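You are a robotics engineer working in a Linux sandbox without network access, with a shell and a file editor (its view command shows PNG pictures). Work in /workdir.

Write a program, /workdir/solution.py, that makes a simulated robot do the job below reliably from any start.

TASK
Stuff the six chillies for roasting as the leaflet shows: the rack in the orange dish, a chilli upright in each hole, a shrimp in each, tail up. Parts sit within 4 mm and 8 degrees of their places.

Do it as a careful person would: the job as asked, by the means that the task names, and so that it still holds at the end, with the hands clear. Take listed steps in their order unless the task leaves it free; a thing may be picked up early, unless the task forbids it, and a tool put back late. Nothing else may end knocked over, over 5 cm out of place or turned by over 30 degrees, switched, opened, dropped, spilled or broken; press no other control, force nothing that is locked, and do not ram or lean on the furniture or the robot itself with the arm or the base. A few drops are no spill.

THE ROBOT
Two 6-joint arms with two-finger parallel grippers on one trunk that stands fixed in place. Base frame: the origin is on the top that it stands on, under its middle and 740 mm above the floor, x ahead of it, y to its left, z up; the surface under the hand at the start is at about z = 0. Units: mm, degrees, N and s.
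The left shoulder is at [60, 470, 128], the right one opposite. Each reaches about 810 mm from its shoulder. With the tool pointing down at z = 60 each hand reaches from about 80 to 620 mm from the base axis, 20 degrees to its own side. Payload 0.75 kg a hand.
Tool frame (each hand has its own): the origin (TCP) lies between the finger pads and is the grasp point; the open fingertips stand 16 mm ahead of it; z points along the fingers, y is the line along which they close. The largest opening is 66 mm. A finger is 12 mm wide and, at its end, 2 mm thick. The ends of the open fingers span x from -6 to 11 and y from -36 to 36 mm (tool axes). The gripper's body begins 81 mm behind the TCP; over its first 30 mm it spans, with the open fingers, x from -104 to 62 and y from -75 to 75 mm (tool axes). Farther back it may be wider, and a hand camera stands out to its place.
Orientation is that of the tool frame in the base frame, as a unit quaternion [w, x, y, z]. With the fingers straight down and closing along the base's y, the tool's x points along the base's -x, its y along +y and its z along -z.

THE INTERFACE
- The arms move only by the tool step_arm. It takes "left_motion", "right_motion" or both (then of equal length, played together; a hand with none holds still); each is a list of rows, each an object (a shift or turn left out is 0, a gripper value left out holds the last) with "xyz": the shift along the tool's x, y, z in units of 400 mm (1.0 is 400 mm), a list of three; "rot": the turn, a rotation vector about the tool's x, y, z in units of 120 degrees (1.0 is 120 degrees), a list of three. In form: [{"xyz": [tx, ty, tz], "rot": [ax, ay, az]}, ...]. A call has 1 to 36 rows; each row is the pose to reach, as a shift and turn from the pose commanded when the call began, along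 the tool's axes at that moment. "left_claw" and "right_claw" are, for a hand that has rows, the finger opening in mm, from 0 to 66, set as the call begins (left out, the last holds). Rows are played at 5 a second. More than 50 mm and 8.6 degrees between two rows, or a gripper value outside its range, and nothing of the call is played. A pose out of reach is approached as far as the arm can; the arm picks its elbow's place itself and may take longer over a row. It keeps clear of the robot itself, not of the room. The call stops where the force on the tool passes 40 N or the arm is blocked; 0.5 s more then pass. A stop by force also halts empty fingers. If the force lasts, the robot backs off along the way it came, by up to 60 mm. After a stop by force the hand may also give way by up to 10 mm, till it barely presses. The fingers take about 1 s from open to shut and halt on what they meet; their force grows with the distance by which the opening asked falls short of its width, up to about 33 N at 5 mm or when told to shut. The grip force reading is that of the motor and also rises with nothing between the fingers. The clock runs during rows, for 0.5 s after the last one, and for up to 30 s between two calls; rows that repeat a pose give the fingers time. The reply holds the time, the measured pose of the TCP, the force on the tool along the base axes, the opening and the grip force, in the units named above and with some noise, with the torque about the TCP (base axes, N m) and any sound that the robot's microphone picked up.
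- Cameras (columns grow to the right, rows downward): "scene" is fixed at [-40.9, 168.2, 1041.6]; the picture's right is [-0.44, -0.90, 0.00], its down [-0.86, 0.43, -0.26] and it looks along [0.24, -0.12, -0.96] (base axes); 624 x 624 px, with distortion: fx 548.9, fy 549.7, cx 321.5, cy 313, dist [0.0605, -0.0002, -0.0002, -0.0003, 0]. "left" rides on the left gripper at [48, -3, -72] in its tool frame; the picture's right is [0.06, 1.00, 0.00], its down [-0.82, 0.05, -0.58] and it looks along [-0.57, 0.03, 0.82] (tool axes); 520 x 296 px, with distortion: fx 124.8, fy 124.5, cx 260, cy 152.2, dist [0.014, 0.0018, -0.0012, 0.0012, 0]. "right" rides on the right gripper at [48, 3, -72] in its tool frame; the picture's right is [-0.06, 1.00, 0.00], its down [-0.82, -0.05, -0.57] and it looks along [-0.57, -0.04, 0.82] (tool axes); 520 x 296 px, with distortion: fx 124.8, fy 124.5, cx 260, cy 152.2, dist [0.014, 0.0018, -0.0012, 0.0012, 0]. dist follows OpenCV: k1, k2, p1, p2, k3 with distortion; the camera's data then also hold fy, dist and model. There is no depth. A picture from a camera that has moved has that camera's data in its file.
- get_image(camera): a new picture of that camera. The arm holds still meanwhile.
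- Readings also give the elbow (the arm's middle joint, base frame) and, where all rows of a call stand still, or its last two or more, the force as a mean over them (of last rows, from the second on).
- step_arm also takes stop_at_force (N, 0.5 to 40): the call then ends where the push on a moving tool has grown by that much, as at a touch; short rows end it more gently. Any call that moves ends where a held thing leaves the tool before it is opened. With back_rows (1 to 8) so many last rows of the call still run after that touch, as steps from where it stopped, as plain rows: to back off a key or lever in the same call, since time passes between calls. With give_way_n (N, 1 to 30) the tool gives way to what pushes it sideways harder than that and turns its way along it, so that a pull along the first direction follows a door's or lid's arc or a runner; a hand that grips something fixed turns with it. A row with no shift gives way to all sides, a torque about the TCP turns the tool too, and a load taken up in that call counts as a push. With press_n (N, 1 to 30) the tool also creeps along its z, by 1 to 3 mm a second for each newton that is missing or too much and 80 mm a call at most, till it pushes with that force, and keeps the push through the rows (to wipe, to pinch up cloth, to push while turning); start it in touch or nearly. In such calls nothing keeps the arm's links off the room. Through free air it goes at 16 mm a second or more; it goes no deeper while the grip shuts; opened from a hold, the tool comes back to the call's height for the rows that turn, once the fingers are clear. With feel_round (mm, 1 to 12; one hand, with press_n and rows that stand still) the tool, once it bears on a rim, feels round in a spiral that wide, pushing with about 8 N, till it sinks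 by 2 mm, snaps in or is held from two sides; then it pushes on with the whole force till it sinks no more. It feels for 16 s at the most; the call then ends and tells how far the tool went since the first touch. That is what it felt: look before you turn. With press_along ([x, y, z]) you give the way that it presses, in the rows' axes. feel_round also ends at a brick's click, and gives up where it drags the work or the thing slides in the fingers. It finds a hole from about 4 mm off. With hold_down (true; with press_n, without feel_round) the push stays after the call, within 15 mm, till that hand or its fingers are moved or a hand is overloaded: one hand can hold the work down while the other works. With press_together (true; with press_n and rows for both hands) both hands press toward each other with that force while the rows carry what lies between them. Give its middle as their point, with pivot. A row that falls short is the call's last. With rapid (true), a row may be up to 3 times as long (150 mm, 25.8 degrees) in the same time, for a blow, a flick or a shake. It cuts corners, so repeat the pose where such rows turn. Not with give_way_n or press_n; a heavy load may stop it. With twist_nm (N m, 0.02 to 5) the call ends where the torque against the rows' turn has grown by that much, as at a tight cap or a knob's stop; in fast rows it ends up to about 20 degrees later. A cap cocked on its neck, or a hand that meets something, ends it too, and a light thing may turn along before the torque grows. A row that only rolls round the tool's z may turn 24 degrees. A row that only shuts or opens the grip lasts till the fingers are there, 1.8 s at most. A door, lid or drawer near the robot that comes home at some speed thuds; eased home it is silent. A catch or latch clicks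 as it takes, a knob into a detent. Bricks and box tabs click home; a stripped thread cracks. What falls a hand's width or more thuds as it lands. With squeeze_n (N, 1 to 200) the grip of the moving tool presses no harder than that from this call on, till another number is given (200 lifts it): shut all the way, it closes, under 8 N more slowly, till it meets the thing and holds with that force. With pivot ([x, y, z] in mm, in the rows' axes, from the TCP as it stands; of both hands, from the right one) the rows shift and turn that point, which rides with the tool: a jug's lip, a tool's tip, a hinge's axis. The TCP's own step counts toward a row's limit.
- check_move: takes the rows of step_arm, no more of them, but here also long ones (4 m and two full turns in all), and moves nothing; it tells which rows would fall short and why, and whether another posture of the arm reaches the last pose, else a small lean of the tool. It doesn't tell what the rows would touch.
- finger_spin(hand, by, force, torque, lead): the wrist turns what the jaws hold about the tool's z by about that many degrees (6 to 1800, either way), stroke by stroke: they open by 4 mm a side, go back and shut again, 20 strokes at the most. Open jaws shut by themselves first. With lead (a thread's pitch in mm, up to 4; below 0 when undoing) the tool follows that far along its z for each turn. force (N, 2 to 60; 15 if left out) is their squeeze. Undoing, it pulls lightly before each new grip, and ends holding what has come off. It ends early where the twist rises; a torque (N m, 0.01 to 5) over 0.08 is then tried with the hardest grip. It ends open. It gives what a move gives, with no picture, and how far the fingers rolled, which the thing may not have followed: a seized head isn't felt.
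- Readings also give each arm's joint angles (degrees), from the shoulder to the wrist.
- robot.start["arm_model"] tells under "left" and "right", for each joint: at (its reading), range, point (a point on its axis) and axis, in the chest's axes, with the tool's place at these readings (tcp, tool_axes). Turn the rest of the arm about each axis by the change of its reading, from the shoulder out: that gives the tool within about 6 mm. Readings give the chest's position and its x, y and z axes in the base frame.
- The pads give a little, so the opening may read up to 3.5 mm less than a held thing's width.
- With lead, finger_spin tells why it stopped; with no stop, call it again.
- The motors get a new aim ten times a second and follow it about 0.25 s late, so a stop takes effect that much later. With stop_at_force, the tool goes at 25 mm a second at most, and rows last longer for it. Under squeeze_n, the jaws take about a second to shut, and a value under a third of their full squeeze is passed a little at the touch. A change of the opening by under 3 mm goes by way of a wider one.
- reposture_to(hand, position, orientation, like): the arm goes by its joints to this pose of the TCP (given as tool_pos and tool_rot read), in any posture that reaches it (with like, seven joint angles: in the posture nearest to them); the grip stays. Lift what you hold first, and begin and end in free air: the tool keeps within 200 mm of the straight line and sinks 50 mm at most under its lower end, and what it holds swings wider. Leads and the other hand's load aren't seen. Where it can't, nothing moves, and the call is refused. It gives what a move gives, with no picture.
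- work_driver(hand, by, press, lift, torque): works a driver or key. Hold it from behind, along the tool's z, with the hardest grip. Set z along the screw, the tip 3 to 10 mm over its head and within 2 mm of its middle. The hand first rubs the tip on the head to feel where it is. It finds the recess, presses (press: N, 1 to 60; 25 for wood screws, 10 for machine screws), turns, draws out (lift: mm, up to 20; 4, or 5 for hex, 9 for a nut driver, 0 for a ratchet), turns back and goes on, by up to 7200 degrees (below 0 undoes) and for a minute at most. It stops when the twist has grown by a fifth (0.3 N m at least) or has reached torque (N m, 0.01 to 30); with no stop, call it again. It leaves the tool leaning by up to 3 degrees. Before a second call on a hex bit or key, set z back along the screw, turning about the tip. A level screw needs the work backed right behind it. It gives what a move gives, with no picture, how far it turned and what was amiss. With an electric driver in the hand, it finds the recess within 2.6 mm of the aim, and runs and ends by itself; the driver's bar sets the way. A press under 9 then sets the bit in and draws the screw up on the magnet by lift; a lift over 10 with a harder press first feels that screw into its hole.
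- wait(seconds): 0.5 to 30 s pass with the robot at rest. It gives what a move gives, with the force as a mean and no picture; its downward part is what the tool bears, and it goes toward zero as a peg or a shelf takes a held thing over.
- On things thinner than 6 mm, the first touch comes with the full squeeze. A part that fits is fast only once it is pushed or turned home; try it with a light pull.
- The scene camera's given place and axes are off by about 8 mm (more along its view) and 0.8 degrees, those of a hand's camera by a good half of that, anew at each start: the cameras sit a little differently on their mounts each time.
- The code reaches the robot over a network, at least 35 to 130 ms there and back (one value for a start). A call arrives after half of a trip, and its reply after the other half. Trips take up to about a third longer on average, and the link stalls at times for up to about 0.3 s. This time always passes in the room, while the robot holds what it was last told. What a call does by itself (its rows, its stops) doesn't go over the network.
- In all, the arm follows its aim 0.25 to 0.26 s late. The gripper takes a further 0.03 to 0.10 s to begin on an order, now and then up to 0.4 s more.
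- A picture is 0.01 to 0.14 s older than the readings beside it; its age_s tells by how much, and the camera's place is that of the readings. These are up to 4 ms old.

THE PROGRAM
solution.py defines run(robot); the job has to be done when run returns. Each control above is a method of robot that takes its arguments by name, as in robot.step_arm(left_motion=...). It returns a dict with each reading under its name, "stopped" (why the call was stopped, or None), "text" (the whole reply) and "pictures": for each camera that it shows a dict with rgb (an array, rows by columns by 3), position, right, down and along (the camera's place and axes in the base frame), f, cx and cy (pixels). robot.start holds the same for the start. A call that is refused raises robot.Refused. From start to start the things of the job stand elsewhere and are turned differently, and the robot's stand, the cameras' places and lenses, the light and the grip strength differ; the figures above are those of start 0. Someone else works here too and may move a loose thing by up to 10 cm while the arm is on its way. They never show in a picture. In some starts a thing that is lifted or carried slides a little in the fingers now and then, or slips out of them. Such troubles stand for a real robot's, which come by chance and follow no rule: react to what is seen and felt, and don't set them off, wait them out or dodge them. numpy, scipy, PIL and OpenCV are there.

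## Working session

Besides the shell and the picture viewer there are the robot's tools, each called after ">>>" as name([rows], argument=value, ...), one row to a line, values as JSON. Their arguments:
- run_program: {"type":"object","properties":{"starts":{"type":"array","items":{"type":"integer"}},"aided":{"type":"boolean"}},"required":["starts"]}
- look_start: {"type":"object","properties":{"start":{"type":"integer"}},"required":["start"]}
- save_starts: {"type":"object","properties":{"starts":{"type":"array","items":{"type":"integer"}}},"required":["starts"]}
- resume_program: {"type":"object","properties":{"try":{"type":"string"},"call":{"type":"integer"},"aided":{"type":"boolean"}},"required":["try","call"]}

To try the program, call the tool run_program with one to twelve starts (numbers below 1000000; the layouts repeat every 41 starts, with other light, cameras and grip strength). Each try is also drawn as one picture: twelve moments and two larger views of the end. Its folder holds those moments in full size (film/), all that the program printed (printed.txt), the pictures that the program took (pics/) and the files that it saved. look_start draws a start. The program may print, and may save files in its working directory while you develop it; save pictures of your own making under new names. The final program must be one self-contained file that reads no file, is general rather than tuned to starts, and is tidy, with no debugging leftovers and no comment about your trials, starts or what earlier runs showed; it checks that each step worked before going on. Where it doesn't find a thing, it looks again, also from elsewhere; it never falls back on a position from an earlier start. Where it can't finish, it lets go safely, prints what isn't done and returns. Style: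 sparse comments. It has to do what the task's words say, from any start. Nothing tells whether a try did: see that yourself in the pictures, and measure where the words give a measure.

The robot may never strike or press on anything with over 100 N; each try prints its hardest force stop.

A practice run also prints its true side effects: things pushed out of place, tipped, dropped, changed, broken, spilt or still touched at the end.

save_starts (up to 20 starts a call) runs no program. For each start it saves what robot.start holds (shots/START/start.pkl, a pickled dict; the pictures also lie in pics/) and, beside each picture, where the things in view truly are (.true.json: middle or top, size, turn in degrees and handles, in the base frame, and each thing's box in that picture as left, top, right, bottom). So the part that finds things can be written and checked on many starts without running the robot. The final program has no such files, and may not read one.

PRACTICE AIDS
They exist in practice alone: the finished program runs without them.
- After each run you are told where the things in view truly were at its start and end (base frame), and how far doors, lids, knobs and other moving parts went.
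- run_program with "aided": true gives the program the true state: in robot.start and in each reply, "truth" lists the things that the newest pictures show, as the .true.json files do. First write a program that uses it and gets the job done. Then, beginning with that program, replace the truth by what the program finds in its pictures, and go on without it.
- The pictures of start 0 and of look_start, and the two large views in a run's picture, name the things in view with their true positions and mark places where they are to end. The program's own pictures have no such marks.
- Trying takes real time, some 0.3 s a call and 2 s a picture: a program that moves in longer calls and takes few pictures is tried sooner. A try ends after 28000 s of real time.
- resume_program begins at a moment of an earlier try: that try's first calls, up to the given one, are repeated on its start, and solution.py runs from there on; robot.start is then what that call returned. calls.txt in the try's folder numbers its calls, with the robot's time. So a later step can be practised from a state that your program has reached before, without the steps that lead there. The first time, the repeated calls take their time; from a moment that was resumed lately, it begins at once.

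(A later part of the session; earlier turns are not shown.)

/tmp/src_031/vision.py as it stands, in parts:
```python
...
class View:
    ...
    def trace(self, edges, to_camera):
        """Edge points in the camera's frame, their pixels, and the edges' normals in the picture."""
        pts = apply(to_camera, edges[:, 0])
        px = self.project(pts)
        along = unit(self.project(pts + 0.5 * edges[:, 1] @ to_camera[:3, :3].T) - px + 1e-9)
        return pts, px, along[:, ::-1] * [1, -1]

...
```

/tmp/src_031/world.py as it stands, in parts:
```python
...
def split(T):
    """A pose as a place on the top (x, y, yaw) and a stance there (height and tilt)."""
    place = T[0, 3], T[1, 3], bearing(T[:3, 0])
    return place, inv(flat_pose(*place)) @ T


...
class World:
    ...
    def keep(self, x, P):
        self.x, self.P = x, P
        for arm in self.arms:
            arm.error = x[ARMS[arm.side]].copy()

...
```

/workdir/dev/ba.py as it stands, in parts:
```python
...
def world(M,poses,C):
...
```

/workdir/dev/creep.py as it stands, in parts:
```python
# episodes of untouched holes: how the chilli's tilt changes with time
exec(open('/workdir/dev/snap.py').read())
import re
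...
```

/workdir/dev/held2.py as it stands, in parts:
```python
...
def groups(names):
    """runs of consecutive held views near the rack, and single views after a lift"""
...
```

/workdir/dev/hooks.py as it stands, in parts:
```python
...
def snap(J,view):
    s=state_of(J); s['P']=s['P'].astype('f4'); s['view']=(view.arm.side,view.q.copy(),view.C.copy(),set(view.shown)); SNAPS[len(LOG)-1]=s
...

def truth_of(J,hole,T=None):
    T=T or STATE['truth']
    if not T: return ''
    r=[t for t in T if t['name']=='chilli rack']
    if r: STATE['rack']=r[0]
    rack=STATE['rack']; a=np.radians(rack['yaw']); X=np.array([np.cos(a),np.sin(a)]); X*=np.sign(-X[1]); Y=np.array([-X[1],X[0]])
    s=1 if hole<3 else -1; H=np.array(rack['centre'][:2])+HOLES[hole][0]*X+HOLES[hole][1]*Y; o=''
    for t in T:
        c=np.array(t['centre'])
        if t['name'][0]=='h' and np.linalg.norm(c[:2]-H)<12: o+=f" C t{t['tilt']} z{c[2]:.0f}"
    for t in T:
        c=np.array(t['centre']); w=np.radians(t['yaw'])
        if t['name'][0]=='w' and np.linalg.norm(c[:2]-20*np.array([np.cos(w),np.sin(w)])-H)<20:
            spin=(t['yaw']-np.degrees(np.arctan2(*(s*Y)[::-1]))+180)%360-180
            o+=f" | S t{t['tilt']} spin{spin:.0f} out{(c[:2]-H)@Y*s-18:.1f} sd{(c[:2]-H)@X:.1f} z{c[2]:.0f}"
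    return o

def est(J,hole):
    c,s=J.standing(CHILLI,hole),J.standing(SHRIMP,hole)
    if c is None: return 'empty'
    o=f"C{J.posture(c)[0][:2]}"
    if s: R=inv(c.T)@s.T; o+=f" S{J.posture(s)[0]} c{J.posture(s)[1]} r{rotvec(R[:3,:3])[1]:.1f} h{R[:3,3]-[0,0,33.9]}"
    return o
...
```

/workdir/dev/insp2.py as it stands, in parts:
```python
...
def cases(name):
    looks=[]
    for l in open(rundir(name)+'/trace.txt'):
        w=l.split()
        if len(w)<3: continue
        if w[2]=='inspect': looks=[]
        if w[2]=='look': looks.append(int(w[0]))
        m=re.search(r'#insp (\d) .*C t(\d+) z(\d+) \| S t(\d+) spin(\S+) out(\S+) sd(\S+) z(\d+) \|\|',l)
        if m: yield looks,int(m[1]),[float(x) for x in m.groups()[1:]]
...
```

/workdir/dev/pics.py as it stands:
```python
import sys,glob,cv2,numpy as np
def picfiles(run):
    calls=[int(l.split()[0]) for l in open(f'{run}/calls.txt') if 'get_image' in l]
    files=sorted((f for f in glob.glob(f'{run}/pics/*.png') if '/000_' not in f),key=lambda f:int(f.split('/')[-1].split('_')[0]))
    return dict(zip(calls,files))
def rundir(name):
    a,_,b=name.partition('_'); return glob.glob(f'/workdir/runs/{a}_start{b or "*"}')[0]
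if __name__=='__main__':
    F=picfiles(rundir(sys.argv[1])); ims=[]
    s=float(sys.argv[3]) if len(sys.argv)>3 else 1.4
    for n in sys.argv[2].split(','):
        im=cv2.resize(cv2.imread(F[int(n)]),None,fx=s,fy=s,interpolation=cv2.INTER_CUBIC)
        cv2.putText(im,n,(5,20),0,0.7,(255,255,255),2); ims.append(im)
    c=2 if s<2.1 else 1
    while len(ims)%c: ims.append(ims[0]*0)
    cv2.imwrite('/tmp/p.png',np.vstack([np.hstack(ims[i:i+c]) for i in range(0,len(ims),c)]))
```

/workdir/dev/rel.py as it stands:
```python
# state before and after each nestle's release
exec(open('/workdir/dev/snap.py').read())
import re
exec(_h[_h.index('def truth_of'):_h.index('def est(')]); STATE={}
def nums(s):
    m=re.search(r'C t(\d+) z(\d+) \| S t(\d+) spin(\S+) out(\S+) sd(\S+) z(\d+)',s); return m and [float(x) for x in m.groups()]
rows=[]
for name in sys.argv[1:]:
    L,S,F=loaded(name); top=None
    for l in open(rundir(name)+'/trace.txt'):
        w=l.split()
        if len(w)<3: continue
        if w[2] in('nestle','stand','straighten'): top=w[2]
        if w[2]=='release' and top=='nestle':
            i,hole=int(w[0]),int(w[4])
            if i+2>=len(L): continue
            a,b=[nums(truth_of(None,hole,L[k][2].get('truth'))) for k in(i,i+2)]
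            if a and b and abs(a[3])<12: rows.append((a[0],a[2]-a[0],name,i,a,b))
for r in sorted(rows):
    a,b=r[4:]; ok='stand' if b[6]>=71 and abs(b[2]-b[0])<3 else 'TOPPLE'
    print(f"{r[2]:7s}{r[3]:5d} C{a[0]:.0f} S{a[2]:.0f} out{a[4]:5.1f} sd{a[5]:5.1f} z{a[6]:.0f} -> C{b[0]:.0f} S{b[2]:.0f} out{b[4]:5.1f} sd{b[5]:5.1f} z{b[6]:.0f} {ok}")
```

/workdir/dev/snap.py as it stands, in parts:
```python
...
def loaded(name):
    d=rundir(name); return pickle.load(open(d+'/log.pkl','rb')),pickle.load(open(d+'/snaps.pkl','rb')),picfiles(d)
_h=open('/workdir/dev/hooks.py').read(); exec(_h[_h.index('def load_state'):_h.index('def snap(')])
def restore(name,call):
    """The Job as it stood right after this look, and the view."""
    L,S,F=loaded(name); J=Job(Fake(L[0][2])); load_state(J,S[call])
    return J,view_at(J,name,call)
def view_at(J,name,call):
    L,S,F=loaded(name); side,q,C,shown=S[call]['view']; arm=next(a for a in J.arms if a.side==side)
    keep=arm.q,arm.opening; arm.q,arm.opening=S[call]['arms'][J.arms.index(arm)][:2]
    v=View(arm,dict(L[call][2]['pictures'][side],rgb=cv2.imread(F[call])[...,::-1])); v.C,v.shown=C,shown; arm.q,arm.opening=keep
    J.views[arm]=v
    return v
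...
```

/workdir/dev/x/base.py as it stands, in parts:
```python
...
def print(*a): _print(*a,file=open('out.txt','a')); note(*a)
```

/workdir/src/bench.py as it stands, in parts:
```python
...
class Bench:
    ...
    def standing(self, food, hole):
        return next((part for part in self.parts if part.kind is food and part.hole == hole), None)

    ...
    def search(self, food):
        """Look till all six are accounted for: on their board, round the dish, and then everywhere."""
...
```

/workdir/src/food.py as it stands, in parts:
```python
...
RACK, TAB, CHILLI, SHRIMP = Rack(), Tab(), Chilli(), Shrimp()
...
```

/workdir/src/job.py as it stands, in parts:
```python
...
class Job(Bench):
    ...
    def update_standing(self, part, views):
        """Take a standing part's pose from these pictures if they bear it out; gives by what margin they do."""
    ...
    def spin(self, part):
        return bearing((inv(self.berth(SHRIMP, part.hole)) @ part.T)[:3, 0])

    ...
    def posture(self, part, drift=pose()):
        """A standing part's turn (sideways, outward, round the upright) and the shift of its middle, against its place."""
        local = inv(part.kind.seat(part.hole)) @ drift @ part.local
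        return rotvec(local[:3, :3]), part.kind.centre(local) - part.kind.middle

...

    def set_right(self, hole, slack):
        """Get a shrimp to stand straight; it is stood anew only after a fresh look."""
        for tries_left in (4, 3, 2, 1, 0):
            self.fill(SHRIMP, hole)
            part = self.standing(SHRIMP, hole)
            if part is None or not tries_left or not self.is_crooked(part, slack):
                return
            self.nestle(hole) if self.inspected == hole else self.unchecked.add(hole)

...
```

>>> run_program(starts=[19,20,23,24], aided=true)

```text
start 19: the program ran to its end; ended at 1900 s after 1089 calls; force stops 0; side effects: none; picture: runs/033_start19/film.png
truly, at the start (base frame, mm): roasting dish middle [284.0, 31.0, 13.0], turned -96.0 degrees; chilli rack middle [452.0, 16.0, 35.0], turned -89.0 degrees; hollow chilli middle [229.0, 395.0, 21.0], turned -149.0 degrees; whole shrimp middle [176.0, -218.0, 16.0], turned -177.0 degrees; hollow chilli middle [225.0, 279.0, 21.0], turned -163.0 degrees; whole shrimp middle [166.0, -334.0, 16.0], turned 169.0 degrees; hollow chilli middle [303.0, 392.0, 21.0], turned -166.0 degrees; whole shrimp middle [249.0, -224.0, 16.0], turned 166.0 degrees; hollow chilli middle [299.0, 276.0, 21.0], turned -152.0 degrees; whole shrimp middle [240.0, -340.0, 16.0], turned -180.0 degrees; hollow chilli middle [377.0, 389.0, 21.0], turned -150.0 degrees; whole shrimp middle [323.0, -230.0, 16.0], turned -178.0 degrees; hollow chilli middle [373.0, 273.0, 21.0], turned -161.0 degrees; whole shrimp middle [314.0, -346.0, 16.0], turned 171.0 degrees; chilli board middle [301.0, 334.0, 4.0], turned -92.0 degrees; shrimp board middle [245.0, -282.0, 4.0], turned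 -95.0 degrees
truly, at the end (base frame, mm): roasting dish middle [284.0, 31.0, 13.0], turned -96.0 degrees; chilli rack middle [283.0, 28.0, 39.0], turned -96.0 degrees; hollow chilli middle [314.0, 25.0, 40.0], turned -60.0 degrees; whole shrimp middle [246.0, 91.0, 72.0], turned 173.0 degrees; hollow chilli middle [307.0, -31.0, 40.0], turned -59.0 degrees; whole shrimp middle [224.0, -25.0, 67.0], turned 174.0 degrees; hollow chilli middle [320.0, 82.0, 40.0], turned 48.0 degrees; whole shrimp middle [231.0, 32.0, 68.0], turned 174.0 degrees; hollow chilli middle [261.0, 88.0, 40.0], turned -23.0 degrees; whole shrimp middle [336.0, 25.0, 68.0], turned -1.0 degrees; hollow chilli middle [247.0, -25.0, 40.0], turned -24.0 degrees; whole shrimp middle [329.0, -36.0, 68.0], turned -6.0 degrees; hollow chilli middle [253.0, 32.0, 40.0], turned -25.0 degrees; whole shrimp middle [342.0, 78.0, 67.0], turned -7.0 degrees; chilli board middle [301.0, 334.0, 4.0], turned -92.0 degrees; shrimp board middle [242.0, -281.0, 4.0], turned -95.0 degrees
All six chillies are stuffed.
calls 1090 t 1899.9

start 20: the program ran to its end; ended at 1817 s after 1007 calls; force stops 0; side effects: none; picture: runs/033_start20/film.png
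truly, at the start (base frame, mm): roasting dish middle [299.0, 9.0, 13.0], turned -93.0 degrees; chilli rack middle [450.0, 10.0, 35.0], turned -88.0 degrees; hollow chilli middle [197.0, 353.0, 21.0], turned -154.0 degrees; whole shrimp middle [224.0, -262.0, 16.0], turned -165.0 degrees; hollow chilli middle [183.0, 238.0, 21.0], turned -168.0 degrees; whole shrimp middle [237.0, -377.0, 16.0], turned -179.0 degrees; hollow chilli middle [271.0, 344.0, 21.0], turned -171.0 degrees; whole shrimp middle [297.0, -253.0, 16.0], turned 178.0 degrees; hollow chilli middle [256.0, 229.0, 21.0], turned -157.0 degrees; whole shrimp middle [310.0, -369.0, 16.0], turned -168.0 degrees; hollow chilli middle [344.0, 335.0, 21.0], turned -155.0 degrees; whole shrimp middle [371.0, -245.0, 16.0], turned -166.0 degrees; hollow chilli middle [330.0, 220.0, 21.0], turned -166.0 degrees; whole shrimp middle [384.0, -360.0, 16.0], turned -177.0 degrees; chilli board middle [264.0, 286.0, 4.0], turned -97.0 degrees; shrimp board middle [304.0, -311.0, 4.0], turned -83.0 degrees
truly, at the end (base frame, mm): roasting dish middle [304.0, 7.0, 13.0], turned -94.0 degrees; chilli rack middle [310.0, 3.0, 39.0], turned -94.0 degrees; hollow chilli middle [340.0, 2.0, 40.0], turned -56.0 degrees; whole shrimp middle [361.0, -58.0, 65.0], turned -4.0 degrees; hollow chilli middle [336.0, -55.0, 40.0], turned -58.0 degrees; whole shrimp middle [364.0, -1.0, 65.0], turned -3.0 degrees; hollow chilli middle [344.0, 58.0, 40.0], turned 86.0 degrees; whole shrimp middle [262.0, 9.0, 69.0], turned 173.0 degrees; hollow chilli middle [281.0, 6.0, 40.0], turned -43.0 degrees; whole shrimp middle [261.0, 61.0, 68.0], turned 180.0 degrees; hollow chilli middle [275.0, -51.0, 40.0], turned -58.0 degrees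; whole shrimp middle [253.0, -51.0, 68.0], turned 176.0 degrees; hollow chilli middle [284.0, 63.0, 40.0], turned -19.0 degrees; whole shrimp middle [367.0, 57.0, 64.0], turned -4.0 degrees; shrimp board middle [298.0, -311.0, 4.0], turned -83.0 degrees; chilli board middle [264.0, 287.0, 4.0], turned -97.0 degrees
Setback: the fingers missed the shrimp.
Setback: the left arm has no clear way.
Setback: the shrimp left the fingers.
Setback: the left arm has no clear way.
Setback: no way to tip a chilli.
Setback: the fingers missed the shrimp.
Setback: the right arm has no clear way.
All six chillies are stuffed.
calls 1008 t 1817.0

start 23: the program ran to its end; ended at 1866 s after 1089 calls; force stops 0; side effects: none; picture: runs/033_start23/film.png
truly, at the start (base frame, mm): roasting dish middle [288.0, 11.0, 13.0], turned -90.0 degrees; chilli rack middle [446.0, -6.0, 35.0], turned -87.0 degrees; hollow chilli middle [271.0, 423.0, 21.0], turned -164.0 degrees; whole shrimp middle [206.0, -271.0, 16.0], turned -158.0 degrees; hollow chilli middle [239.0, 312.0, 21.0], turned -178.0 degrees; whole shrimp middle [234.0, -384.0, 16.0], turned -172.0 degrees; hollow chilli middle [342.0, 402.0, 21.0], turned 179.0 degrees; whole shrimp middle [278.0, -254.0, 16.0], turned -175.0 degrees; hollow chilli middle [310.0, 291.0, 21.0], turned -167.0 degrees; whole shrimp middle [306.0, -366.0, 16.0], turned -161.0 degrees; hollow chilli middle [413.0, 382.0, 21.0], turned -165.0 degrees; whole shrimp middle [350.0, -236.0, 16.0], turned -159.0 degrees; hollow chilli middle [381.0, 270.0, 21.0], turned -176.0 degrees; whole shrimp middle [378.0, -348.0, 16.0], turned -170.0 degrees; shrimp board middle [292.0, -310.0, 4.0], turned -76.0 degrees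; chilli board middle [326.0, 347.0, 4.0], turned -106.0 degrees
truly, at the end (base frame, mm): roasting dish middle [288.0, 10.0, 13.0], turned -90.0 degrees; chilli rack middle [284.0, 8.0, 39.0], turned -90.0 degrees; hollow chilli middle [313.0, -50.0, 40.0], turned -54.0 degrees; whole shrimp middle [337.0, 6.0, 68.0], turned 0.0 degrees; hollow chilli middle [315.0, 7.0, 40.0], turned -18.0 degrees; whole shrimp middle [236.0, 63.0, 70.0], turned 178.0 degrees; hollow chilli middle [315.0, 65.0, 40.0], turned 161.0 degrees; whole shrimp middle [231.0, 6.0, 67.0], turned -179.0 degrees; hollow chilli middle [254.0, -49.0, 40.0], turned -14.0 degrees; hollow chilli middle [254.0, 8.0, 40.0], turned -18.0 degrees; whole shrimp middle [231.0, -53.0, 67.0], turned -178.0 degrees; hollow chilli middle [256.0, 64.0, 40.0], turned -18.0 degrees; whole shrimp middle [339.0, 63.0, 65.0], turned -1.0 degrees; chilli board middle [326.0, 347.0, 4.0], turned -106.0 degrees; shrimp board middle [290.0, -310.0, 4.0], turned -76.0 degrees
All six chillies are stuffed.
calls 1090 t 1866.5

start 24: the program ran to its end; ended at 1908 s after 1083 calls; force stops 0; side effects: none; picture: runs/033_start24/film.png
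truly, at the start (base frame, mm): roasting dish middle [200.0, 64.0, 13.0], turned -101.0 degrees; chilli rack middle [383.0, 48.0, 35.0], turned -87.0 degrees; hollow chilli middle [213.0, 400.0, 21.0], turned -135.0 degrees; whole shrimp middle [176.0, -200.0, 16.0], turned -158.0 degrees; hollow chilli middle [237.0, 286.0, 21.0], turned -149.0 degrees; whole shrimp middle [203.0, -313.0, 16.0], turned -172.0 degrees; hollow chilli middle [285.0, 415.0, 21.0], turned -152.0 degrees; whole shrimp middle [248.0, -183.0, 16.0], turned -175.0 degrees; hollow chilli middle [309.0, 301.0, 21.0], turned -138.0 degrees; whole shrimp middle [275.0, -296.0, 16.0], turned -161.0 degrees; hollow chilli middle [358.0, 430.0, 21.0], turned -136.0 degrees; whole shrimp middle [319.0, -166.0, 16.0], turned -159.0 degrees; hollow chilli middle [382.0, 317.0, 21.0], turned -147.0 degrees; whole shrimp middle [347.0, -279.0, 16.0], turned -170.0 degrees; shrimp board middle [261.0, -239.0, 4.0], turned -76.0 degrees; chilli leaflet middle [577.0, 73.0, 133.0], turned -92.0 degrees
truly, at the end (base frame, mm): roasting dish middle [200.0, 64.0, 13.0], turned -101.0 degrees; chilli rack middle [204.0, 61.0, 39.0], turned -101.0 degrees; hollow chilli middle [222.0, -1.0, 40.0], turned -65.0 degrees; whole shrimp middle [242.0, -8.0, 69.0], turned -12.0 degrees; hollow chilli middle [185.0, 122.0, 40.0], turned -21.0 degrees; whole shrimp middle [256.0, 53.0, 67.0], turned -11.0 degrees; hollow chilli middle [234.0, 55.0, 40.0], turned -29.0 degrees; whole shrimp middle [165.0, 127.0, 70.0], turned 165.0 degrees; hollow chilli middle [163.0, 11.0, 40.0], turned -63.0 degrees; whole shrimp middle [266.0, 105.0, 67.0], turned -12.0 degrees; hollow chilli middle [174.0, 67.0, 40.0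], turned -29.0 degrees; whole shrimp middle [140.0, 15.0, 67.0], turned 171.0 degrees; hollow chilli middle [245.0, 111.0, 40.0], turned 151.0 degrees; whole shrimp middle [151.0, 70.0, 67.0], turned 170.0 degrees; chilli board middle [297.0, 358.0, 4.0], turned -78.0 degrees; shrimp board middle [261.0, -239.0, 4.0], turned -76.0 degrees
All six chillies are stuffed.
calls 1084 t 1908.3
```

```bash
cd /workdir; grep -E '#prod' runs/033_start19/trace.txt | awk '{$1="";$2="";$3="";print}' | cut -c1-150 | head -66
```

```text
   W24f2 down 3 R-1,1,0 C t2 z40 | S t2 spin1 out2.9 sd2.9 z70 || [-0.1 0.8] corner [17.6 -0.9 62.1] o 24.3 f 0.0 cam-1
   W24f2 push 3 R-1,1,0 C t3 z40 | S t3 spin1 out-0.1 sd2.6 z71 || [-1.5 1.1] corner [10.3 -0.3 62.8] o 24.3 f 0.1 cam-1
   W24f2 shut 3 R0,0,0 C t6 z40 | S t6 spin-3 out-2.8 sd0.3 z72 || [-4.6 0.6] corner [10.6 0.7 62.7] o 14.4 f 1.1 cam-1
   W24f2 wait 3 R0,0,0 C t6 z40 | S t6 spin-3 out-2.8 sd0.3 z72 || None corner [10.6 0.7 62.7] o 14.4 f 1.0 cam-1
   W24f2 open 3 R0,0,0 C t6 z40 | S t6 spin-3 out-2.8 sd0.3 z72 || [-4.5 0.6] corner [10.5 0.8 62.8] o 30.5 f 0.1 cam-1
   G46f1 down 4 R0,0,0 C t0 z40 | S t7 spin1 out5.4 sd-1.5 z68 || [ 1.3 -0.3] corner [-7.3 -0.6 61.1] o 45.7 f 0.1 cam-1
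   G46f1 shut 4 R0,1,0 C t1 z40 | S t7 spin1 out4.5 sd-1.6 z68 || [ 0.5 -1.1] corner [-8.1 -0.8 60.3] o 33.6 f 2.8 cam-1
   G46f1 push 4 R0,1,0 C t2 z42 | S t5 spin1 out2.4 sd-0.8 z71 || [-2.1 0.1] corner [-10.8 -0.3 62.2] o 33.6 f 2.3 cam-1
   G46f1 open 4 R0,1,0 C t3 z40 | S t11 spin2 out6.4 sd-1.4 z67 || [ 2.6 -0.6] corner [-11.4 0.2 62.2] o 45.8 f 0.1 cam-1
   W20f2 down 0 R3,0,-1 C t10 z40 | S t24 spin-9 out7.2 sd6.0 z62 || [ 5.8 -3. ] corner [25.7 -0.9 89.7] o 19.7 f 0.0 cam+1
   W20f2 push 0 R2,0,-1 C t5 z40 | S t18 spin-4 out5.7 sd2.2 z64 || [ 2.4 -1.6] corner [16.9 -1.3 70.4] o 20.7 f 0.7 cam+1
   W20f2 shut 0 R1,0,-1 C t6 z40 | S t18 spin0 out5.5 sd0.2 z64 || [ 0.9 -4.8] corner [16.5 -1.6 70.3] o 18.3 f 1.4 cam+1
   W20f2 wait 0 R1,0,-1 C t6 z40 | S t18 spin0 out5.5 sd0.2 z64 || None corner [16.5 -1.5 70.3] o 18.3 f 1.4 cam+1
   W20f2 open 0 R1,-1,-1 C t3 z40 | S t17 spin-4 out4.4 sd-0.7 z65 || [ 1.4 -0.5] corner [ 9.6 -0.2 59.4] o 30.0 f 0.3 cam+1
   W24f5 down 5 R1,0,-1 C t1 z40 | S t8 spin0 out5.5 sd-0.2 z68 || [2. 0.2] corner [16.1 1. 63.2] o 23.9 f 0.2 cam-1
   W24f5 push 5 R1,0,-1 C t3 z40 | S t4 spin0 out0.4 sd0.2 z69 || [-3.6 0.4] corner [ 9.8 -0.4 62. ] o 23.9 f 0.0 cam-1
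   W24f5 shut 5 R3,0,0 C t6 z40 | S t1 spin0 out0.4 sd-0.7 z70 || [-5.8 -0.4] corner [10.7 -0.9 62. ] o 15.0 f 0.1 cam-1
   W24f5 wait 5 R3,0,0 C t6 z40 | S t1 spin0 out0.4 sd-0.7 z70 || None corner [10.7 -1. 61.9] o 15.0 f 0.8 cam-1
   W24f5 open 5 R3,0,0 C t5 z40 | S t2 spin0 out1.5 sd-1.6 z70 || [-4.6 -0.6] corner [10.8 -0.6 62. ] o 29.6 f 0.0 cam-1
   G46f2 down 2 R3,0,0 C t1 z40 | S t6 spin1 out4.3 sd1.0 z68 || [ 1.3 -0. ] corner [-6.5 -0.9 61.3] o 45.6 f 0.0 cam-1
   G46f2 shut 2 R3,0,0 C t1 z40 | S t5 spin3 out3.4 sd2.1 z69 || [-0.1 -2.2] corner [-6.4 -1.2 57.8] o 33.0 f 2.7 cam-1
   G46f2 push 2 R3,0,0 C t5 z45 | S t3 spin3 out-0.6 sd1.5 z75 || [-3.9 -3. ] corner [-9.6 -1.2 62.4] o 33.0 f 2.2 cam-1
   G46f2 open 2 R3,0,0 C t1 z40 | S t11 spin4 out4.1 sd-1.0 z67 || [1.3 0.7] corner [-11.5 -0.6 62.8] o 45.5 f 0.1 cam-1
   W21f1 down 3 R3,0,0 C t2 z40 | S t6 spin-2 out6.3 sd-0.7 z68 || [1.3 0.2] corner [19.3 0. 62.2] o 21.0 f 0.1 cam+1
   W21f1 push 3 R3,0,0 C t3 z40 | S t3 spin-2 out1.1 sd0.7 z70 || [-4.4 0.6] corner [11.3 0. 61.5] o 21.0 f 0.1 cam+1
   W21f1 shut 3 R4,-2,-1 C t5 z40 | S t6 spin0 out-0.1 sd3.3 z70 || None corner [10.6 1.6 61.5] o 16.3 f 1.0 cam+1
   W21f1 wait 3 R4,-2,-1 C t5 z40 | S t6 spin0 out-0.1 sd3.3 z70 || None corner [10.6 1.7 61.5] o 16.3 f 0.7 cam+1
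   W21f1 open 3 R4,-2,-1 C t4 z40 | S t9 spin-1 out2.7 sd4.7 z69 || [-1.9 3.8] corner [10.8 1.5 61.3] o 30.6 f 0.1 cam+1
   W21f4 down 1 R4,-2,-1 C t0 z40 | S t8 spin-3 out4.5 sd0.7 z68 || [0.3 0.3] corner [19. -0.4 63.6] o 20.6 f 0.1 cam+1
   W21f4 push 1 R4,-1,-1 C t5 z40 | S t4 spin-4 out0.5 sd1.2 z69 || [-5.3 0.6] corner [13. 0.1 62.8] o 20.7 f 0.4 cam+1
   W21f4 shut 1 R0,-1,-1 C t6 z40 | S t4 spin0 out0.5 sd1.2 z69 || None corner [15.4 -0.7 64.6] o 11.7 f 0.1 cam+1
   W21f4 wait 1 R0,-1,-1 C t6 z40 | S t4 spin0 out0.5 sd1.2 z69 || None corner [15.2 -0.7 65.4] o 11.7 f 0.1 cam+1
   W21f4 open 1 R0,-1,-1 C t6 z40 | S t4 spin0 out0.5 sd1.2 z69 || [-4.1 -1.7] corner [15. -0.9 65.7] o 30.5 f 0.1 cam+1
   W24f2 down 4 R0,-1,-1 C t1 z40 | S t7 spin0 out5.5 sd-0.6 z68 || [ 0.9 -0.1] corner [18.2 0.6 63.2] o 24.1 f 0.0 cam+1
   W24f2 push 4 R0,-1,-1 C t4 z40 | S t4 spin-1 out1.3 sd0.9 z69 || [-3.8 1.2] corner [10.9 1.9 63.2] o 23.8 f 1.0 cam+1
   W24f2 shut 4 R2,-2,0 C t6 z40 | S t5 spin-2 out-0.9 sd1.8 z71 || None corner [11.2 1.9 62.9] o 14.6 f 0.6 cam+1
   W24f2 wait 4 R2,-2,0 C t6 z40 | S t5 spin-2 out-1.0 sd2.8 z70 || None corner [11.2 2. 62.9] o 14.6 f 0.4 cam+1
   W24f2 open 4 R2,-2,0 C t5 z40 | S t7 spin-2 out0.8 sd4.0 z70 || [-3.6 2.6] corner [12.1 0.7 62.9] o 29.8 f 0.0 cam+1
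   G46f1 down 0 R2,-2,0 C t1 z40 | S t7 spin-1 out6.5 sd1.1 z68 || [ 1.4 -0.2] corner [-5.8 0.3 61. ] o 45.6 f 0.1 cam+1
   G46f1 shut 0 R2,-2,0 C t0 z40 | S t7 spin-1 out5.2 sd-0.8 z68 || [1.5 0.7] corner [-6.4 0.5 59.4] o 34.1 f 2.0 cam+1
   G46f1 push 0 R1,-2,0 C t4 z42 | S t6 spin-1 out1.1 sd-2.3 z71 || [-6.1 -0.3] corner [-11.2 0.4 60.7] o 34.1 f 2.7 cam+1
   G46f1 open 0 R1,-2,0 C t2 z40 | S t10 spin-1 out7.1 sd-2.0 z67 || [2.5 0.2] corner [-12.6 -0.3 61. ] o 46.3 f 0.1 cam+1
   W20f2 down 5 R1,-2,0 C t3 z40 | S t9 spin0 out6.3 sd-0.1 z67 || [3.2 0.4] corner [19. 0.9 63.8] o 19.6 f 0.1 cam-1
   W20f2 push 5 R1,-2,0 C t2 z40 | S t6 spin0 out3.3 sd0.6 z69 || [-0.9 1.7] corner [12.1 2. 63.6] o 19.7 f 0.3 cam-1
   W20f2 shut 5 R2,-2,0 C t4 z40 | S t6 spin-1 out0.1 sd2.2 z69 || [-4.1 2. ] corner [11.7 2. 63.5] o 12.1 f 0.3 cam-1
   W20f2 wait 5 R2,-2,0 C t4 z40 | S t6 spin-1 out0.1 sd2.2 z69 || None corner [11.7 2.1 63.6] o 12.1 f 0.2 cam-1
   W20f2 open 5 R2,-2,0 C t4 z40 | S t10 spin-1 out3.8 sd4.7 z68 || [0.2 3.2] corner [11.7 2.1 63.4] o 29.8 f 0.1 cam-1
   W24f5 down 2 R2,-2,0 C t2 z40 | S t9 spin-3 out6.5 sd2.7 z67 || [ 1.3 -0.6] corner [16.6 -0.8 62.6] o 24.2 f 0.0 cam+1
   W24f5 push 2 R2,-2,0 C t5 z40 | S t2 spin-4 out0.5 sd2.4 z70 || [-4.1 -0.1] corner [10.2 0.1 62.5] o 24.5 f 0.4 cam+1
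   W24f5 shut 2 R0,-2,-1 C t5 z40 | S t3 spin-4 out0.6 sd2.6 z70 || [-6. -4.] corner [13.9 0.7 62.8] o 14.3 f 0.2 cam+1
   W24f5 wait 2 R0,-2,-1 C t5 z40 | S t3 spin-4 out0.6 sd2.6 z70 || None corner [13.9 0.7 62.9] o 14.2 f 0.0 cam+1
   W24f5 open 2 R0,-2,-1 C t5 z40 | S t3 spin-4 out0.7 sd3.6 z70 || [-4. -1.1] corner [13.7 0.5 63. ] o 30.6 f 0.1 cam+1
   G46f2 down 3 R0,-2,-1 C t5 z40 | S t5 spin0 out-0.4 sd-2.8 z71 || [-1.5 -2.4] corner [-6.1 0.5 62.9] o 45.9 f 0.1 cam+1
   G46f2 shut 3 R0,-2,-1 C t4 z40 | S t4 spin0 out-0.6 sd-0.8 z71 || [-3.4 -1. ] corner [-5.8 0.1 61.2] o 33.9 f 2.5 cam+1
   G46f2 push 3 R1,-2,-1 C t7 z40 | S t7 spin-4 out-3.6 sd-1.1 z72 || None corner [-9.7 0.4 61.2] o 33.9 f 2.7 cam+1
   G46f2 open 3 R1,-2,-1 C t6 z40 | S t6 spin-4 out-2.5 sd-2.0 z72 || [ 1.1 -0.4] corner [-10.7 0.4 62. ] o 45.9 f 0.1 cam+1
   W21f1 down 1 R1,-2,-1 C t1 z40 | S t10 spin-2 out5.7 sd2.6 z67 || [1.2 0.3] corner [18.4 -0.1 64.2] o 20.7 f 0.1 cam+1
   W21f1 push 1 R1,-2,-1 C t5 z40 | S t4 spin-3 out0.5 sd1.2 z69 || [-4.7 1.6] corner [12.4 0.6 63.5] o 21.0 f 0.2 cam+1
   W21f1 shut 1 R-1,-1,-1 C t7 z40 | S t7 spin-4 out-5.5 sd2.0 z72 || None corner [14.5 0.1 65.5] o 12.3 f 0.2 cam+1
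   W21f1 wait 1 R-1,-1,-1 C t7 z40 | S t7 spin-4 out-5.6 sd1.0 z72 || None corner [14.4 0. 66. ] o 12.2 f 0.1 cam+1
   W21f1 open 1 R-1,-2,-1 C t6 z40 | S t6 spin-4 out-5.6 sd1.0 z72 || [-5. -0.2] corner [13.1 -0.9 66.1] o 30.1 f 0.0 cam+1
   W21f4 down 4 R-1,-2,-1 C t3 z40 | S t3 spin4 out0.1 sd1.8 z71 || [-2.3 0.8] corner [18.3 0.9 63.1] o 21.3 f 0.1 cam+1
   W21f4 push 4 R-1,-2,-1 C t4 z40 | S t4 spin4 out0.0 sd2.8 z71 || [-3.5 1.4] corner [11.8 0.4 63.3] o 21.3 f 0.1 cam+1
   W21f4 shut 4 R0,-2,0 C t6 z40 | S t6 spin2 out-3.0 sd2.6 z72 || [-5.8 5.9] corner [11.9 1.2 63.1] o 12.8 f 1.0 cam+1
   W21f4 wait 4 R0,-2,0 C t6 z40 | S t6 spin2 out-3.0 sd2.6 z72 || None corner [11.9 1.3 63.1] o 12.8 f 0.2 cam+1
   W21f4 open 4 R0,-2,0 C t6 z40 | S t6 spin2 out-3.0 sd2.6 z72 || [-5.3 1.4] corner [11.9 1.3 62.9] o 29.6 f 0.0 cam+1
```

```bash
cd /workdir; export OMP_NUM_THREADS=1; python3 dev/rel.py 033_19 033_23 033_24 | cut -c1-100 | awk 'NR%2==0'; for s in 23 24 20; do grep -E '#prod' runs/033_start$s/trace.txt | grep -E 'W2' | grep -E 'push|shut' | awk '{$1="";$2="";$3="";print}' | sed 's/spin/p/; s/corner/c/; s/cam//' | cut -c1-130 | paste - - | awk -F'\t' '{split($1,a,"\\|\\|"); split($2,b,"\\|\\|"); split(a[1],x," "); split(b[1],y," "); print x[1],x[4],x[6],a[2],"=>",y[4],y[6],y[10],y[12],y[13],substr(b[2],index(b[2]," o "))}' ; done | head -36
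```

```text
033_23   687 C0 S1 out  1.0 sd -0.0 z71 -> C1 S7 out  6.0 sd -1.0 z68 TOPPLE
033_24   513 C0 S1 out  2.0 sd -0.6 z70 -> C1 S5 out  4.7 sd  0.9 z69 TOPPLE
033_24  1063 C0 S1 out -0.1 sd  0.1 z71 -> C1 S9 out  6.0 sd -0.1 z67 TOPPLE
033_19   551 C0 S2 out  1.3 sd  0.3 z74 -> C1 S6 out  4.3 sd  1.0 z68 TOPPLE
033_19   914 C0 S2 out  0.4 sd -0.2 z72 -> C1 S8 out  5.5 sd  0.2 z68 TOPPLE
033_23   870 C0 S2 out  1.0 sd  0.0 z72 -> C3 S6 out  6.0 sd  2.0 z68 TOPPLE
033_24   654 C0 S2 out  0.7 sd  1.1 z73 -> C2 S9 out  6.6 sd  2.3 z67 TOPPLE
033_23   948 C0 S3 out  1.0 sd  2.0 z73 -> C0 S9 out  6.0 sd  1.0 z68 TOPPLE
033_24   764 C0 S3 out  1.7 sd -0.3 z75 -> C2 S6 out  6.0 sd  0.9 z68 TOPPLE
033_19  1030 C0 S4 out  1.3 sd -0.3 z71 -> C0 S7 out  6.4 sd -1.7 z68 TOPPLE
033_24   912 C0 S4 out  1.2 sd  0.8 z72 -> C2 S9 out  6.6 sd  2.8 z67 TOPPLE
033_23   460 C1 S1 out  4.0 sd  1.0 z71 -> C1 S2 out  4.0 sd  1.0 z70 TOPPLE
033_24   342 C1 S1 out  2.7 sd  0.4 z72 -> C1 S4 out  4.9 sd -0.2 z69 TOPPLE
033_19   736 C1 S2 out  1.4 sd -0.6 z71 -> C3 S9 out  6.3 sd -0.1 z67 TOPPLE
033_23   794 C1 S2 out  1.0 sd -0.2 z71 -> C4 S9 out  7.0 sd -0.0 z67 TOPPLE
033_19   515 C1 S3 out  0.4 sd  0.2 z72 -> C1 S8 out  5.5 sd -0.2 z68 TOPPLE
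033_23   348 C1 S3 out  4.0 sd  1.0 z71 -> C0 S4 out  5.0 sd  1.0 z69 TOPPLE
033_24   875 C1 S4 out  0.9 sd  0.1 z73 -> C1 S5 out  5.6 sd  2.1 z69 TOPPLE
033_19   345 C2 S2 out  2.1 sd  0.8 z71 -> C2 S2 out  2.9 sd  2.9 z70 TOPPLE
033_19   478 C2 S3 out  1.3 sd -1.3 z71 -> C3 S10 out  6.0 sd  4.2 z67 TOPPLE
033_23  1027 C2 S3 out  1.0 sd  1.0 z71 -> C4 S10 out  6.0 sd  3.0 z67 TOPPLE
033_19   590 C2 S6 out  1.3 sd -0.3 z72 -> C2 S6 out  6.3 sd -0.7 z68 TOPPLE
033_24   398 C3 S1 out  2.0 sd -0.7 z73 -> C2 S2 out  3.0 sd -0.5 z70 TOPPLE
033_24   725 C3 S2 out -0.2 sd  1.0 z71 -> C3 S8 out  3.7 sd -3.3 z69 TOPPLE
033_19  1068 C3 S3 out  0.2 sd -0.9 z72 -> C0 S7 out  6.1 sd -1.6 z68 TOPPLE
033_19   878 C4 S3 out  1.1 sd  1.9 z71 -> C3 S3 out  0.1 sd  1.8 z71 stand
033_19   699 C5 S1 out -0.6 sd  0.8 z71 -> C1 S7 out  6.5 sd  1.1 z68 TOPPLE
033_24   547 C5 S3 out  0.7 sd  1.3 z72 -> C5 S5 out -1.9 sd  3.7 z71 stand
W24f2 R-1,0,0 t2  [-1.7 1.3] c [10.4 0.7 61.9] o 23.8 f 0.0 -1 => R0,-1,0 t5 t5 out-3.0 sd3.0  o 14.1 f 0.1 -1
W20f2 R1,-1,0 t4  [-3.4 0.7] c [11.7 0.1 62.3] o 19.5 f 0.0 +1 => R2,-1,0 t6 t6 out-3.0 sd-1.0  o 12.9 f 0.4 +1
W24f5 R2,-1,1 t4  [-3.6 0.1] c [10.6 0.3 62.4] o 23.9 f 0.3 +1 => R0,-2,1 t7 t7 out-3.0 sd1.8  o 13.5 f 0.7 +1
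W21f1 R0,-2,1 t4  [-3.7 -1.9] c [11.5 -1.8 62.2] o 20.9 f 0.5 -1 => R-2,-2,0 t6 t6 out-4.0 sd2.0  o 11.9 f 0.1 -1
W21f4 R-2,-2,0 t3  [-3.6 1.3] c [12.1 0.8 63.6] o 20.7 f 0.3 +1 => R-1,-2,0 t5 t5 out0.0 sd1.0  o 11.8 f 0.2 +1
W24f2 R-1,-2,-1 t5  [-4.9 0.8] c [10.6 0.8 61.3] o 24.3 f 0.2 +1 => R-5,-2,0 t7 t7 out-4.0 sd1.0  o 13.7 f 0.6 +1
W20f2 R-4,-2,0 t3  [-3.1 -1. ] c [11.2 -0.9 63. ] o 20.0 f 0.1 -1 => R-5,-3,0 t6 t6 out-4.0 sd0.0  o 12.1 f 0.3 -1
W24f5 R-5,-3,0 t2  [-2.6 0.4] c [ 8.9 0.2 63.1] o 24.6 f 0.1 -1 => R-4,-3,1 t6 t3 out1.0 sd-1.8  o 18.4 f 0.5 -1
W21f1 R-4,-3,0 t2  [-1.8 1. ] c [11. 0.4 63.3] o 21.6 f 0.1 -1 => R-2,-3,0 t5 t6 out1.0 sd3.0  o 11.5 f 0.1 -1
W21f4 R-3,-3,0 t4  [-5.1 0.3] c [11.7 0.4 63.1] o 20.2 f 0.4 +1 => R-5,-3,0 t7 t7 out-3.0 sd1.0  o 11.6 f 0.6 +1
W24f2 R-5,-3,0 t1  [-2. 0.8] c [ 9.7 0.6 64.3] o 24.0 f 0.1 -1 => R-3,-3,0 t5 t5 out-3.0 sd2.0  o 14.7 f 0.1 -1
W20f2 R-4,-2,0 t2  [-1.7 1.9] c [11.7 2. 62.7] o 20.2 f 0.0 -1 => R-2,-2,0 t4 t5 out3.0 sd3.0  o 12.5 f 1.1 -1
W24f5 R-3,-2,0 t2  [-2.7 -0.9] c [10.4 -0.6 63.6] o 24.6 f 0.0 -1 => R-4,-2,-1 t6 t6 out-3.0 sd2.2  o 14.9 f 0.4 -1
W24f2 R1,0,0 t2  [-1.7 1.1] c [10.8 0.7 63.9] o 23.8 f 0.2 -1 => R1,0,0 t4 t4 out-1.8 sd2.6  o 20.6 f 2.7 -1
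W20f2 R2,-1,0 t4  [-7.2 1.6] c [11.5 -0.3 63.3] o 19.5 f 0.1 +1 => R0,-1,1 t7 t7 out-4.0 sd1.7  o 12.2 f 0.2 +1
W24f5 R1,-1,1 t5  [-5.4 1.2] c [10.6 1.1 62.5] o 24.1 f 0.0 +1 => R3,-2,2 t5 t5 out-1.6 sd1.8  o 14.9 f 0.3 +1
W21f1 R3,-1,1 t5  [-4.1 1.4] c [12.7 1.1 63. ] o 20.9 f 0.3 +1 => R6,-2,0 t5 t5 out-0.0 sd4.0  o 14.3 f 1.1 +1
W21f4 R6,-2,0 t3  [-3.3 -0.5] c [12.4 0.2 63.3] o 20.6 f 0.0 +1 => R5,-2,0 t7 t2 out-0.3 sd-0.9  o 12.5 f 0.5 +1
W24f2 R5,-2,0 t2  [-2.8 1.5] c [11.6 1.4 61.7] o 24.8 f 0.7 +1 => R5,-4,0 t6 t6 out-3.5 sd1.3  o 16.6 f 1.4 +1
W20f2 R5,-4,0 t3  [-3.7 1.7] c [13.2 1.7 62.8] o 19.9 f 1.0 +1 => R5,-4,0 t3 t4 out2.4 sd3.5  o 20.0 f 1.2 +1
W24f5 R5,-4,0 t2  [-3.1 -0.7] c [10.9 -0.7 62.9] o 24.1 f 0.1 +1 => R4,-3,0 t6 t6 out-4.0 sd1.9  o 15.2 f 0.8 +1
W21f1 R5,-4,0 t3  [-3.8 0.5] c [11.4 0.3 63.3] o 21.4 f 0.2 +1 => R5,-4,0 t7 t7 out-4.2 sd-0.2  o 15.1 f 0.9 +1
W21f4 R3,-3,0 t4  [-4.9 -0. ] c [11.7 -0.2 63.4] o 21.1 f 0.1 +1 => R5,-4,0 t6 t6 out-4.4 sd1.1  o 11.6 f 0.2 +1
W24f2 R5,-4,0 t4  [-4.5 -0.7] c [ 9.8 -0.3 64.6] o 23.8 f 0.2 +1 => R4,-3,1 t7 t2 out-0.6 sd3.1  o 13.6 f 0.8 +1
W20f2 R4,-3,1 t2  [-3.3 -0.8] c [11.4 -0.4 63.4] o 20.5 f 0.2 +1 => R3,-3,0 t7 t7 out-4.2 sd0.9  o 12.8 f 0.8 +1
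W24f5 R3,-3,0 t4  [-3.2 -0.7] c [11.4 0.8 62.9] o 24.5 f 0.1 -1 => R4,-3,0 t5 t5 out-1.2 sd-0.3  o 13.9 f 0.5 -1
W24f2 R2,1,-1 t4  [-4.4 -0. ] c [10.6 -0.2 62. ] o 23.8 f 0.0 -1 => R4,1,-1 t7 t7 out-3.8 sd-1.1  o 14.6 f 0.0 -1
W20f2 R4,0,-1 t4  [-5.2 0.2] c [13.5 -0.9 63.3] o 19.6 f 0.0 +1 => R5,0,-1 t6 t4 out0.4 sd-3.6  o 12.1 f 0.1 +1
W24f5 R4,0,0 t3  [-2.7 -0.3] c [ 9.7 0.1 63.6] o 23.6 f 0.2 +1 => R3,0,0 t7 t7 out-2.9 sd-0.4  o 14.4 f 0.2 +1
W21f1 R3,-2,-1 t3  [-3.8 1.1] c [10.3 -0.1 63. ] o 21.5 f 0.1 +1 => R4,-3,0 t6 t6 out-3.9 sd-0.7  o 11.7 f 0.0 +1
W21f4 R2,1,1 t5  [-4.8 -0.4] c [13.1 0.4 63.7] o 20.9 f 0.0 -1 => R0,0,2 t6 t3 out-4.9 sd2.3  o 16.5 f 0.3 -1
W24f2 R3,2,1 t0  [-2.1 0.5] c [10.9 0. 63.4] o 23.7 f 0.5 -1 => R4,2,1 t7 t8 out-1.0 sd1.6  o 14.9 f 1.6 -1
W24f5 R1,-3,0 t5  [-5. -0.1] c [10.9 0.3 62.4] o 23.7 f 0.1 -1 => R5,-3,0 t6 t6 out-1.2 sd4.0  o 14.0 f 0.4 -1
W21f1 R0,-1,0 t5  [-2.7 -0.3] c [11.3 -0.1 61.3] o 21.3 f 0.0 -1 => R-1,-1,-1 t6 t6 out-0.7 sd0.5  o 10.9 f 0.2 -1
W21f4 R0,-2,0 t7  [-5.5 -0.1] c [11.8 1. 62.6] o 21.1 f 0.7 -1 => R3,-2,0 t6 t6 out-2.9 sd0.6  o 11.5 f 0.7 -1
W24f2 R6,-3,0 t5  [-4.1 0.3] c [10.6 -0.2 61.9] o 24.3 f 0.2 -1 => R6,-4,0 t5 t4 out1.2 sd-0.6  o 24.2 f 2.2 -1
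```

```bash
cd /workdir; grep -E 'SETBACK|STOPPED|#misfit|#insp|TEXT' runs/033_start20/trace.txt | grep -vE 'SETBACK in (fill|fetch|seat_rack|nestle|regrip)' | cut -d'|' -f1,2 | cut -c1-110 | head -40
```

```text
  77   147s  #misfit 2.07 R-1,0,0
  98   185s  #insp 2 R-2,0,-1  C t4 z40 |
 121   226s  #insp 1 R-3,1,0  C t5 z40 |
 144   265s  #insp 0 R-1,1,-1  C t2 z40 |
 169   305s  #insp 5 R-3,1,-2  C t0 z40 |
 195   350s  #insp 4 R-3,1,-2  C t0 z40 |
 215   388s  #insp 3 R-3,1,-2  C t2 z40 |
 227   419s  #misfit 4.47 R-3,1,-2
 249   455s  #misfit 1.23 R1,1,-1
 288   513s  #insp 0 R1,1,-1  C t2 z40 | S t14 spin3 out1.5 sd-8.5 z71 
 310   557s  #insp 1 R1,1,-1  C t3 z40 | S t15 spin0 out0.7 sd-6.3 z71 
 335   602s  #insp 2 R1,1,-1  C t3 z40 | S t12 spin1 out3.6 sd-7.4 z69 
 363   651s  #insp 3 R1,1,-1  C t5 z40 | S t14 spin134 out-37.9 sd13.5 z68 
 395   710s  #insp 3 R4,1,-2  C t7 z40 | S t6 spin-4 out-2.8 sd-0.4 z72 
 419   759s  #insp 4 R4,1,-2  C t6 z40 | S t13 spin146 out-40.9 sd10.6 z67 
 451   823s  #insp 4 R4,0,-1  C t2 z40 | S t9 spin6 out6.1 sd0.7 z67 
 474   867s  #insp 5 R4,0,-1  C t3 z40 | S t13 spin129 out-35.7 sd11.0 z70 
 505   919s  #insp 5 R5,0,-1  C t6 z40 | S t4 spin0 out0.4 sd-3.6 z69 
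 511   931s #insp 0 R5,0,-1  C t5 z40 | S t13 spin8 out5.7 sd-6.8 z67 
 543   985s #insp 0 R3,0,0  C t6 z40 | S t6 spin0 out-2.9 sd-0.4 z72 
 551  1002s #insp 5 R3,0,0  C t1 z40 | S t9 spin-2 out5.2 sd-1.2 z67 
 558  1020s    SETBACK in close_on the fingers missed the shrimp
 566  1036s #insp 2 R3,-1,1  C t4 z40 | S t12 spin3 out4.9 sd-4.8 z67 
 566  1036s     SETBACK in travel the left arm has no clear way
 566  1036s    SETBACK in close_on the left arm has no clear way
 570  1045s #insp 3 R3,-1,1  C t4 z40 | S t11 spin-5 out6.0 sd-0.2 z67 
 599  1092s #insp 3 R5,-3,0  C t6 z40 | S t6 spin5 out-2.0 sd1.3 z72 
 605  1105s #insp 1 R5,-3,0  C t6 z40 | S t10 spin5 out6.0 sd-0.8 z67 
 617  1128s   SETBACK in reach the shrimp left the fingers
 625  1143s #insp 4 R3,-3,0  C t6 z40 | S t13 spin4 out7.0 sd1.8 z66 
 657  1194s #insp 4 R4,-3,0  C t6 z40 | S t6 spin1 out-3.9 sd-0.7 z72 
 661  1203s #insp 0 R4,-3,0  C t3 z40 | S t11 spin1 out7.2 sd2.1 z67 
 693  1251s #insp 0 R-1,0,2  C t6 z40 | S t4 spin-2 out-4.9 sd2.3 z71 
 699  1264s #insp 5 R-1,0,2  C t6 z40 | S t17 spin-3 out6.0 sd2.9 z65 
 730  1322s #insp 5 R4,2,1  C t7 z40 | S t8 spin-2 out-1.0 sd1.6 z69 
 734  1332s #insp 2 R4,2,1  C t6 z40 | S t17 spin4 out4.8 sd-5.8 z65 
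 735  1337s     SETBACK in travel the left arm has no clear way
 735  1337s    SETBACK in close_on the left arm has no clear way
 739  1346s #insp 3 R4,2,1  C t2 z40 | S t10 spin1 out7.0 sd-0.1 z67 
 776  1398s #insp 3 R6,-1,0  C t6 z40 | S t4 spin-8 out1.2 sd-1.0 z70 
```

```bash
cd /workdir; export OMP_NUM_THREADS=1; cat > dev/audit4.py <<'EOF'
# accuracy of an audit from few pictures
exec(open('/workdir/dev/snap.py').read())
import re,time
exec(_h[_h.index('def truth_of'):_h.index('def est(')]); STATE={}
def nums(s):
    m=re.search(r'C t(\d+) z(\d+) \| S t(\d+) spin(\S+) out(\S+) sd(\S+) z(\d+)',s); return m and [float(x) for x in m.groups()]
res={}
for name in sys.argv[1:]:
    L,S,F=loaded(name); audits=[]; cur=None
    for l in open(rundir(name)+'/trace.txt'):
        w=l.split()
        if len(w)<3 or not w[0].isdigit(): continue
        if w[2]=='audit': cur={}; audits.append(cur)
        elif w[2] in('fill','nestle','set_right'): cur=None
        elif cur is not None and w[2]=='inspect': h=int(w[3]); cur[h]=[]
        elif cur is not None and w[2]=='look': cur[h].append(int(w[0]))
    for A in audits:
        if len(A)<6 or min(map(len,A.values()))<2: continue
        sets={'own':None,'mid4':A[1][:2]+A[4][:2],'mid2':A[1][:2],'cross':[A[0][0],A[2][1],A[3][1],A[5][0]]}
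        for key,calls in sets.items():
            J,_=restore(name,A[0][0]); t0=time.process_time()
            for h in range(6):
                cs=calls or A[h][:2]
                parts=[J.standing(f,h) for f in(CHILLI,SHRIMP)]
                if None in parts: continue
                vs=[view_at(J,name,c) for c in cs]
                J.world.keep(S[cs[-1]]['x'].copy(),S[cs[-1]]['P'].astype(float))
                m=[J.update_standing(p,vs) for p in parts]
                a=nums(truth_of(None,h,L[cs[-1]][2]['truth']))
                if not a: continue
                (sw,ow,sp),sh=J.posture(parts[1]); c=J.posture(parts[0])[0]
                res.setdefault(key,[]).append([sh[0]-a[4],sh[1]*(-1 if h<3 else 1)-a[5],sh[2]+69.9-a[6],sp-a[3],np.hypot(sw,ow)-a[2],(np.hypot(*c[:2])-a[0]) if a[6]>=71 else np.nan,m[1],m[1]<0.11])
            res.setdefault('t'+key,[]).append([time.process_time()-t0])
np.set_printoptions(precision=2,suppress=True,linewidth=200)
for k,v in res.items(): v=np.array(v); print(k,len(v),np.nanmean(v,0),np.nanstd(v,0))
EOF
python3 dev/audit4.py 032_16 032_19 032_21 031_4 031_10
```

```text
own 54 [ 0.15  0.   -0.22 -0.24  0.21 -0.58  0.21  0.06] [0.63 0.58 0.52 0.84 1.05 0.53 0.06 0.23]
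town 9 [1.98] [0.68]
mid4 54 [ 0.33 -0.14 -0.26  0.72  0.13 -0.48  0.17  0.11] [0.86 0.89 0.65 2.05 1.7  0.85 0.05 0.31]
tmid4 9 [4.81] [3.59]
mid2 54 [ 0.18 -0.2  -0.4   0.14  0.32 -0.66  0.22  0.02] [0.84 0.93 1.73 1.78 2.66 0.61 0.05 0.13]
tmid2 9 [1.52] [0.34]
cross 54 [ 0.17 -0.12 -0.07 -0.06 -0.11 -0.39  0.15  0.2 ] [0.61 0.72 0.59 1.13 1.54 0.71 0.04 0.4 ]
tcross 9 [5.37] [1.35]
```

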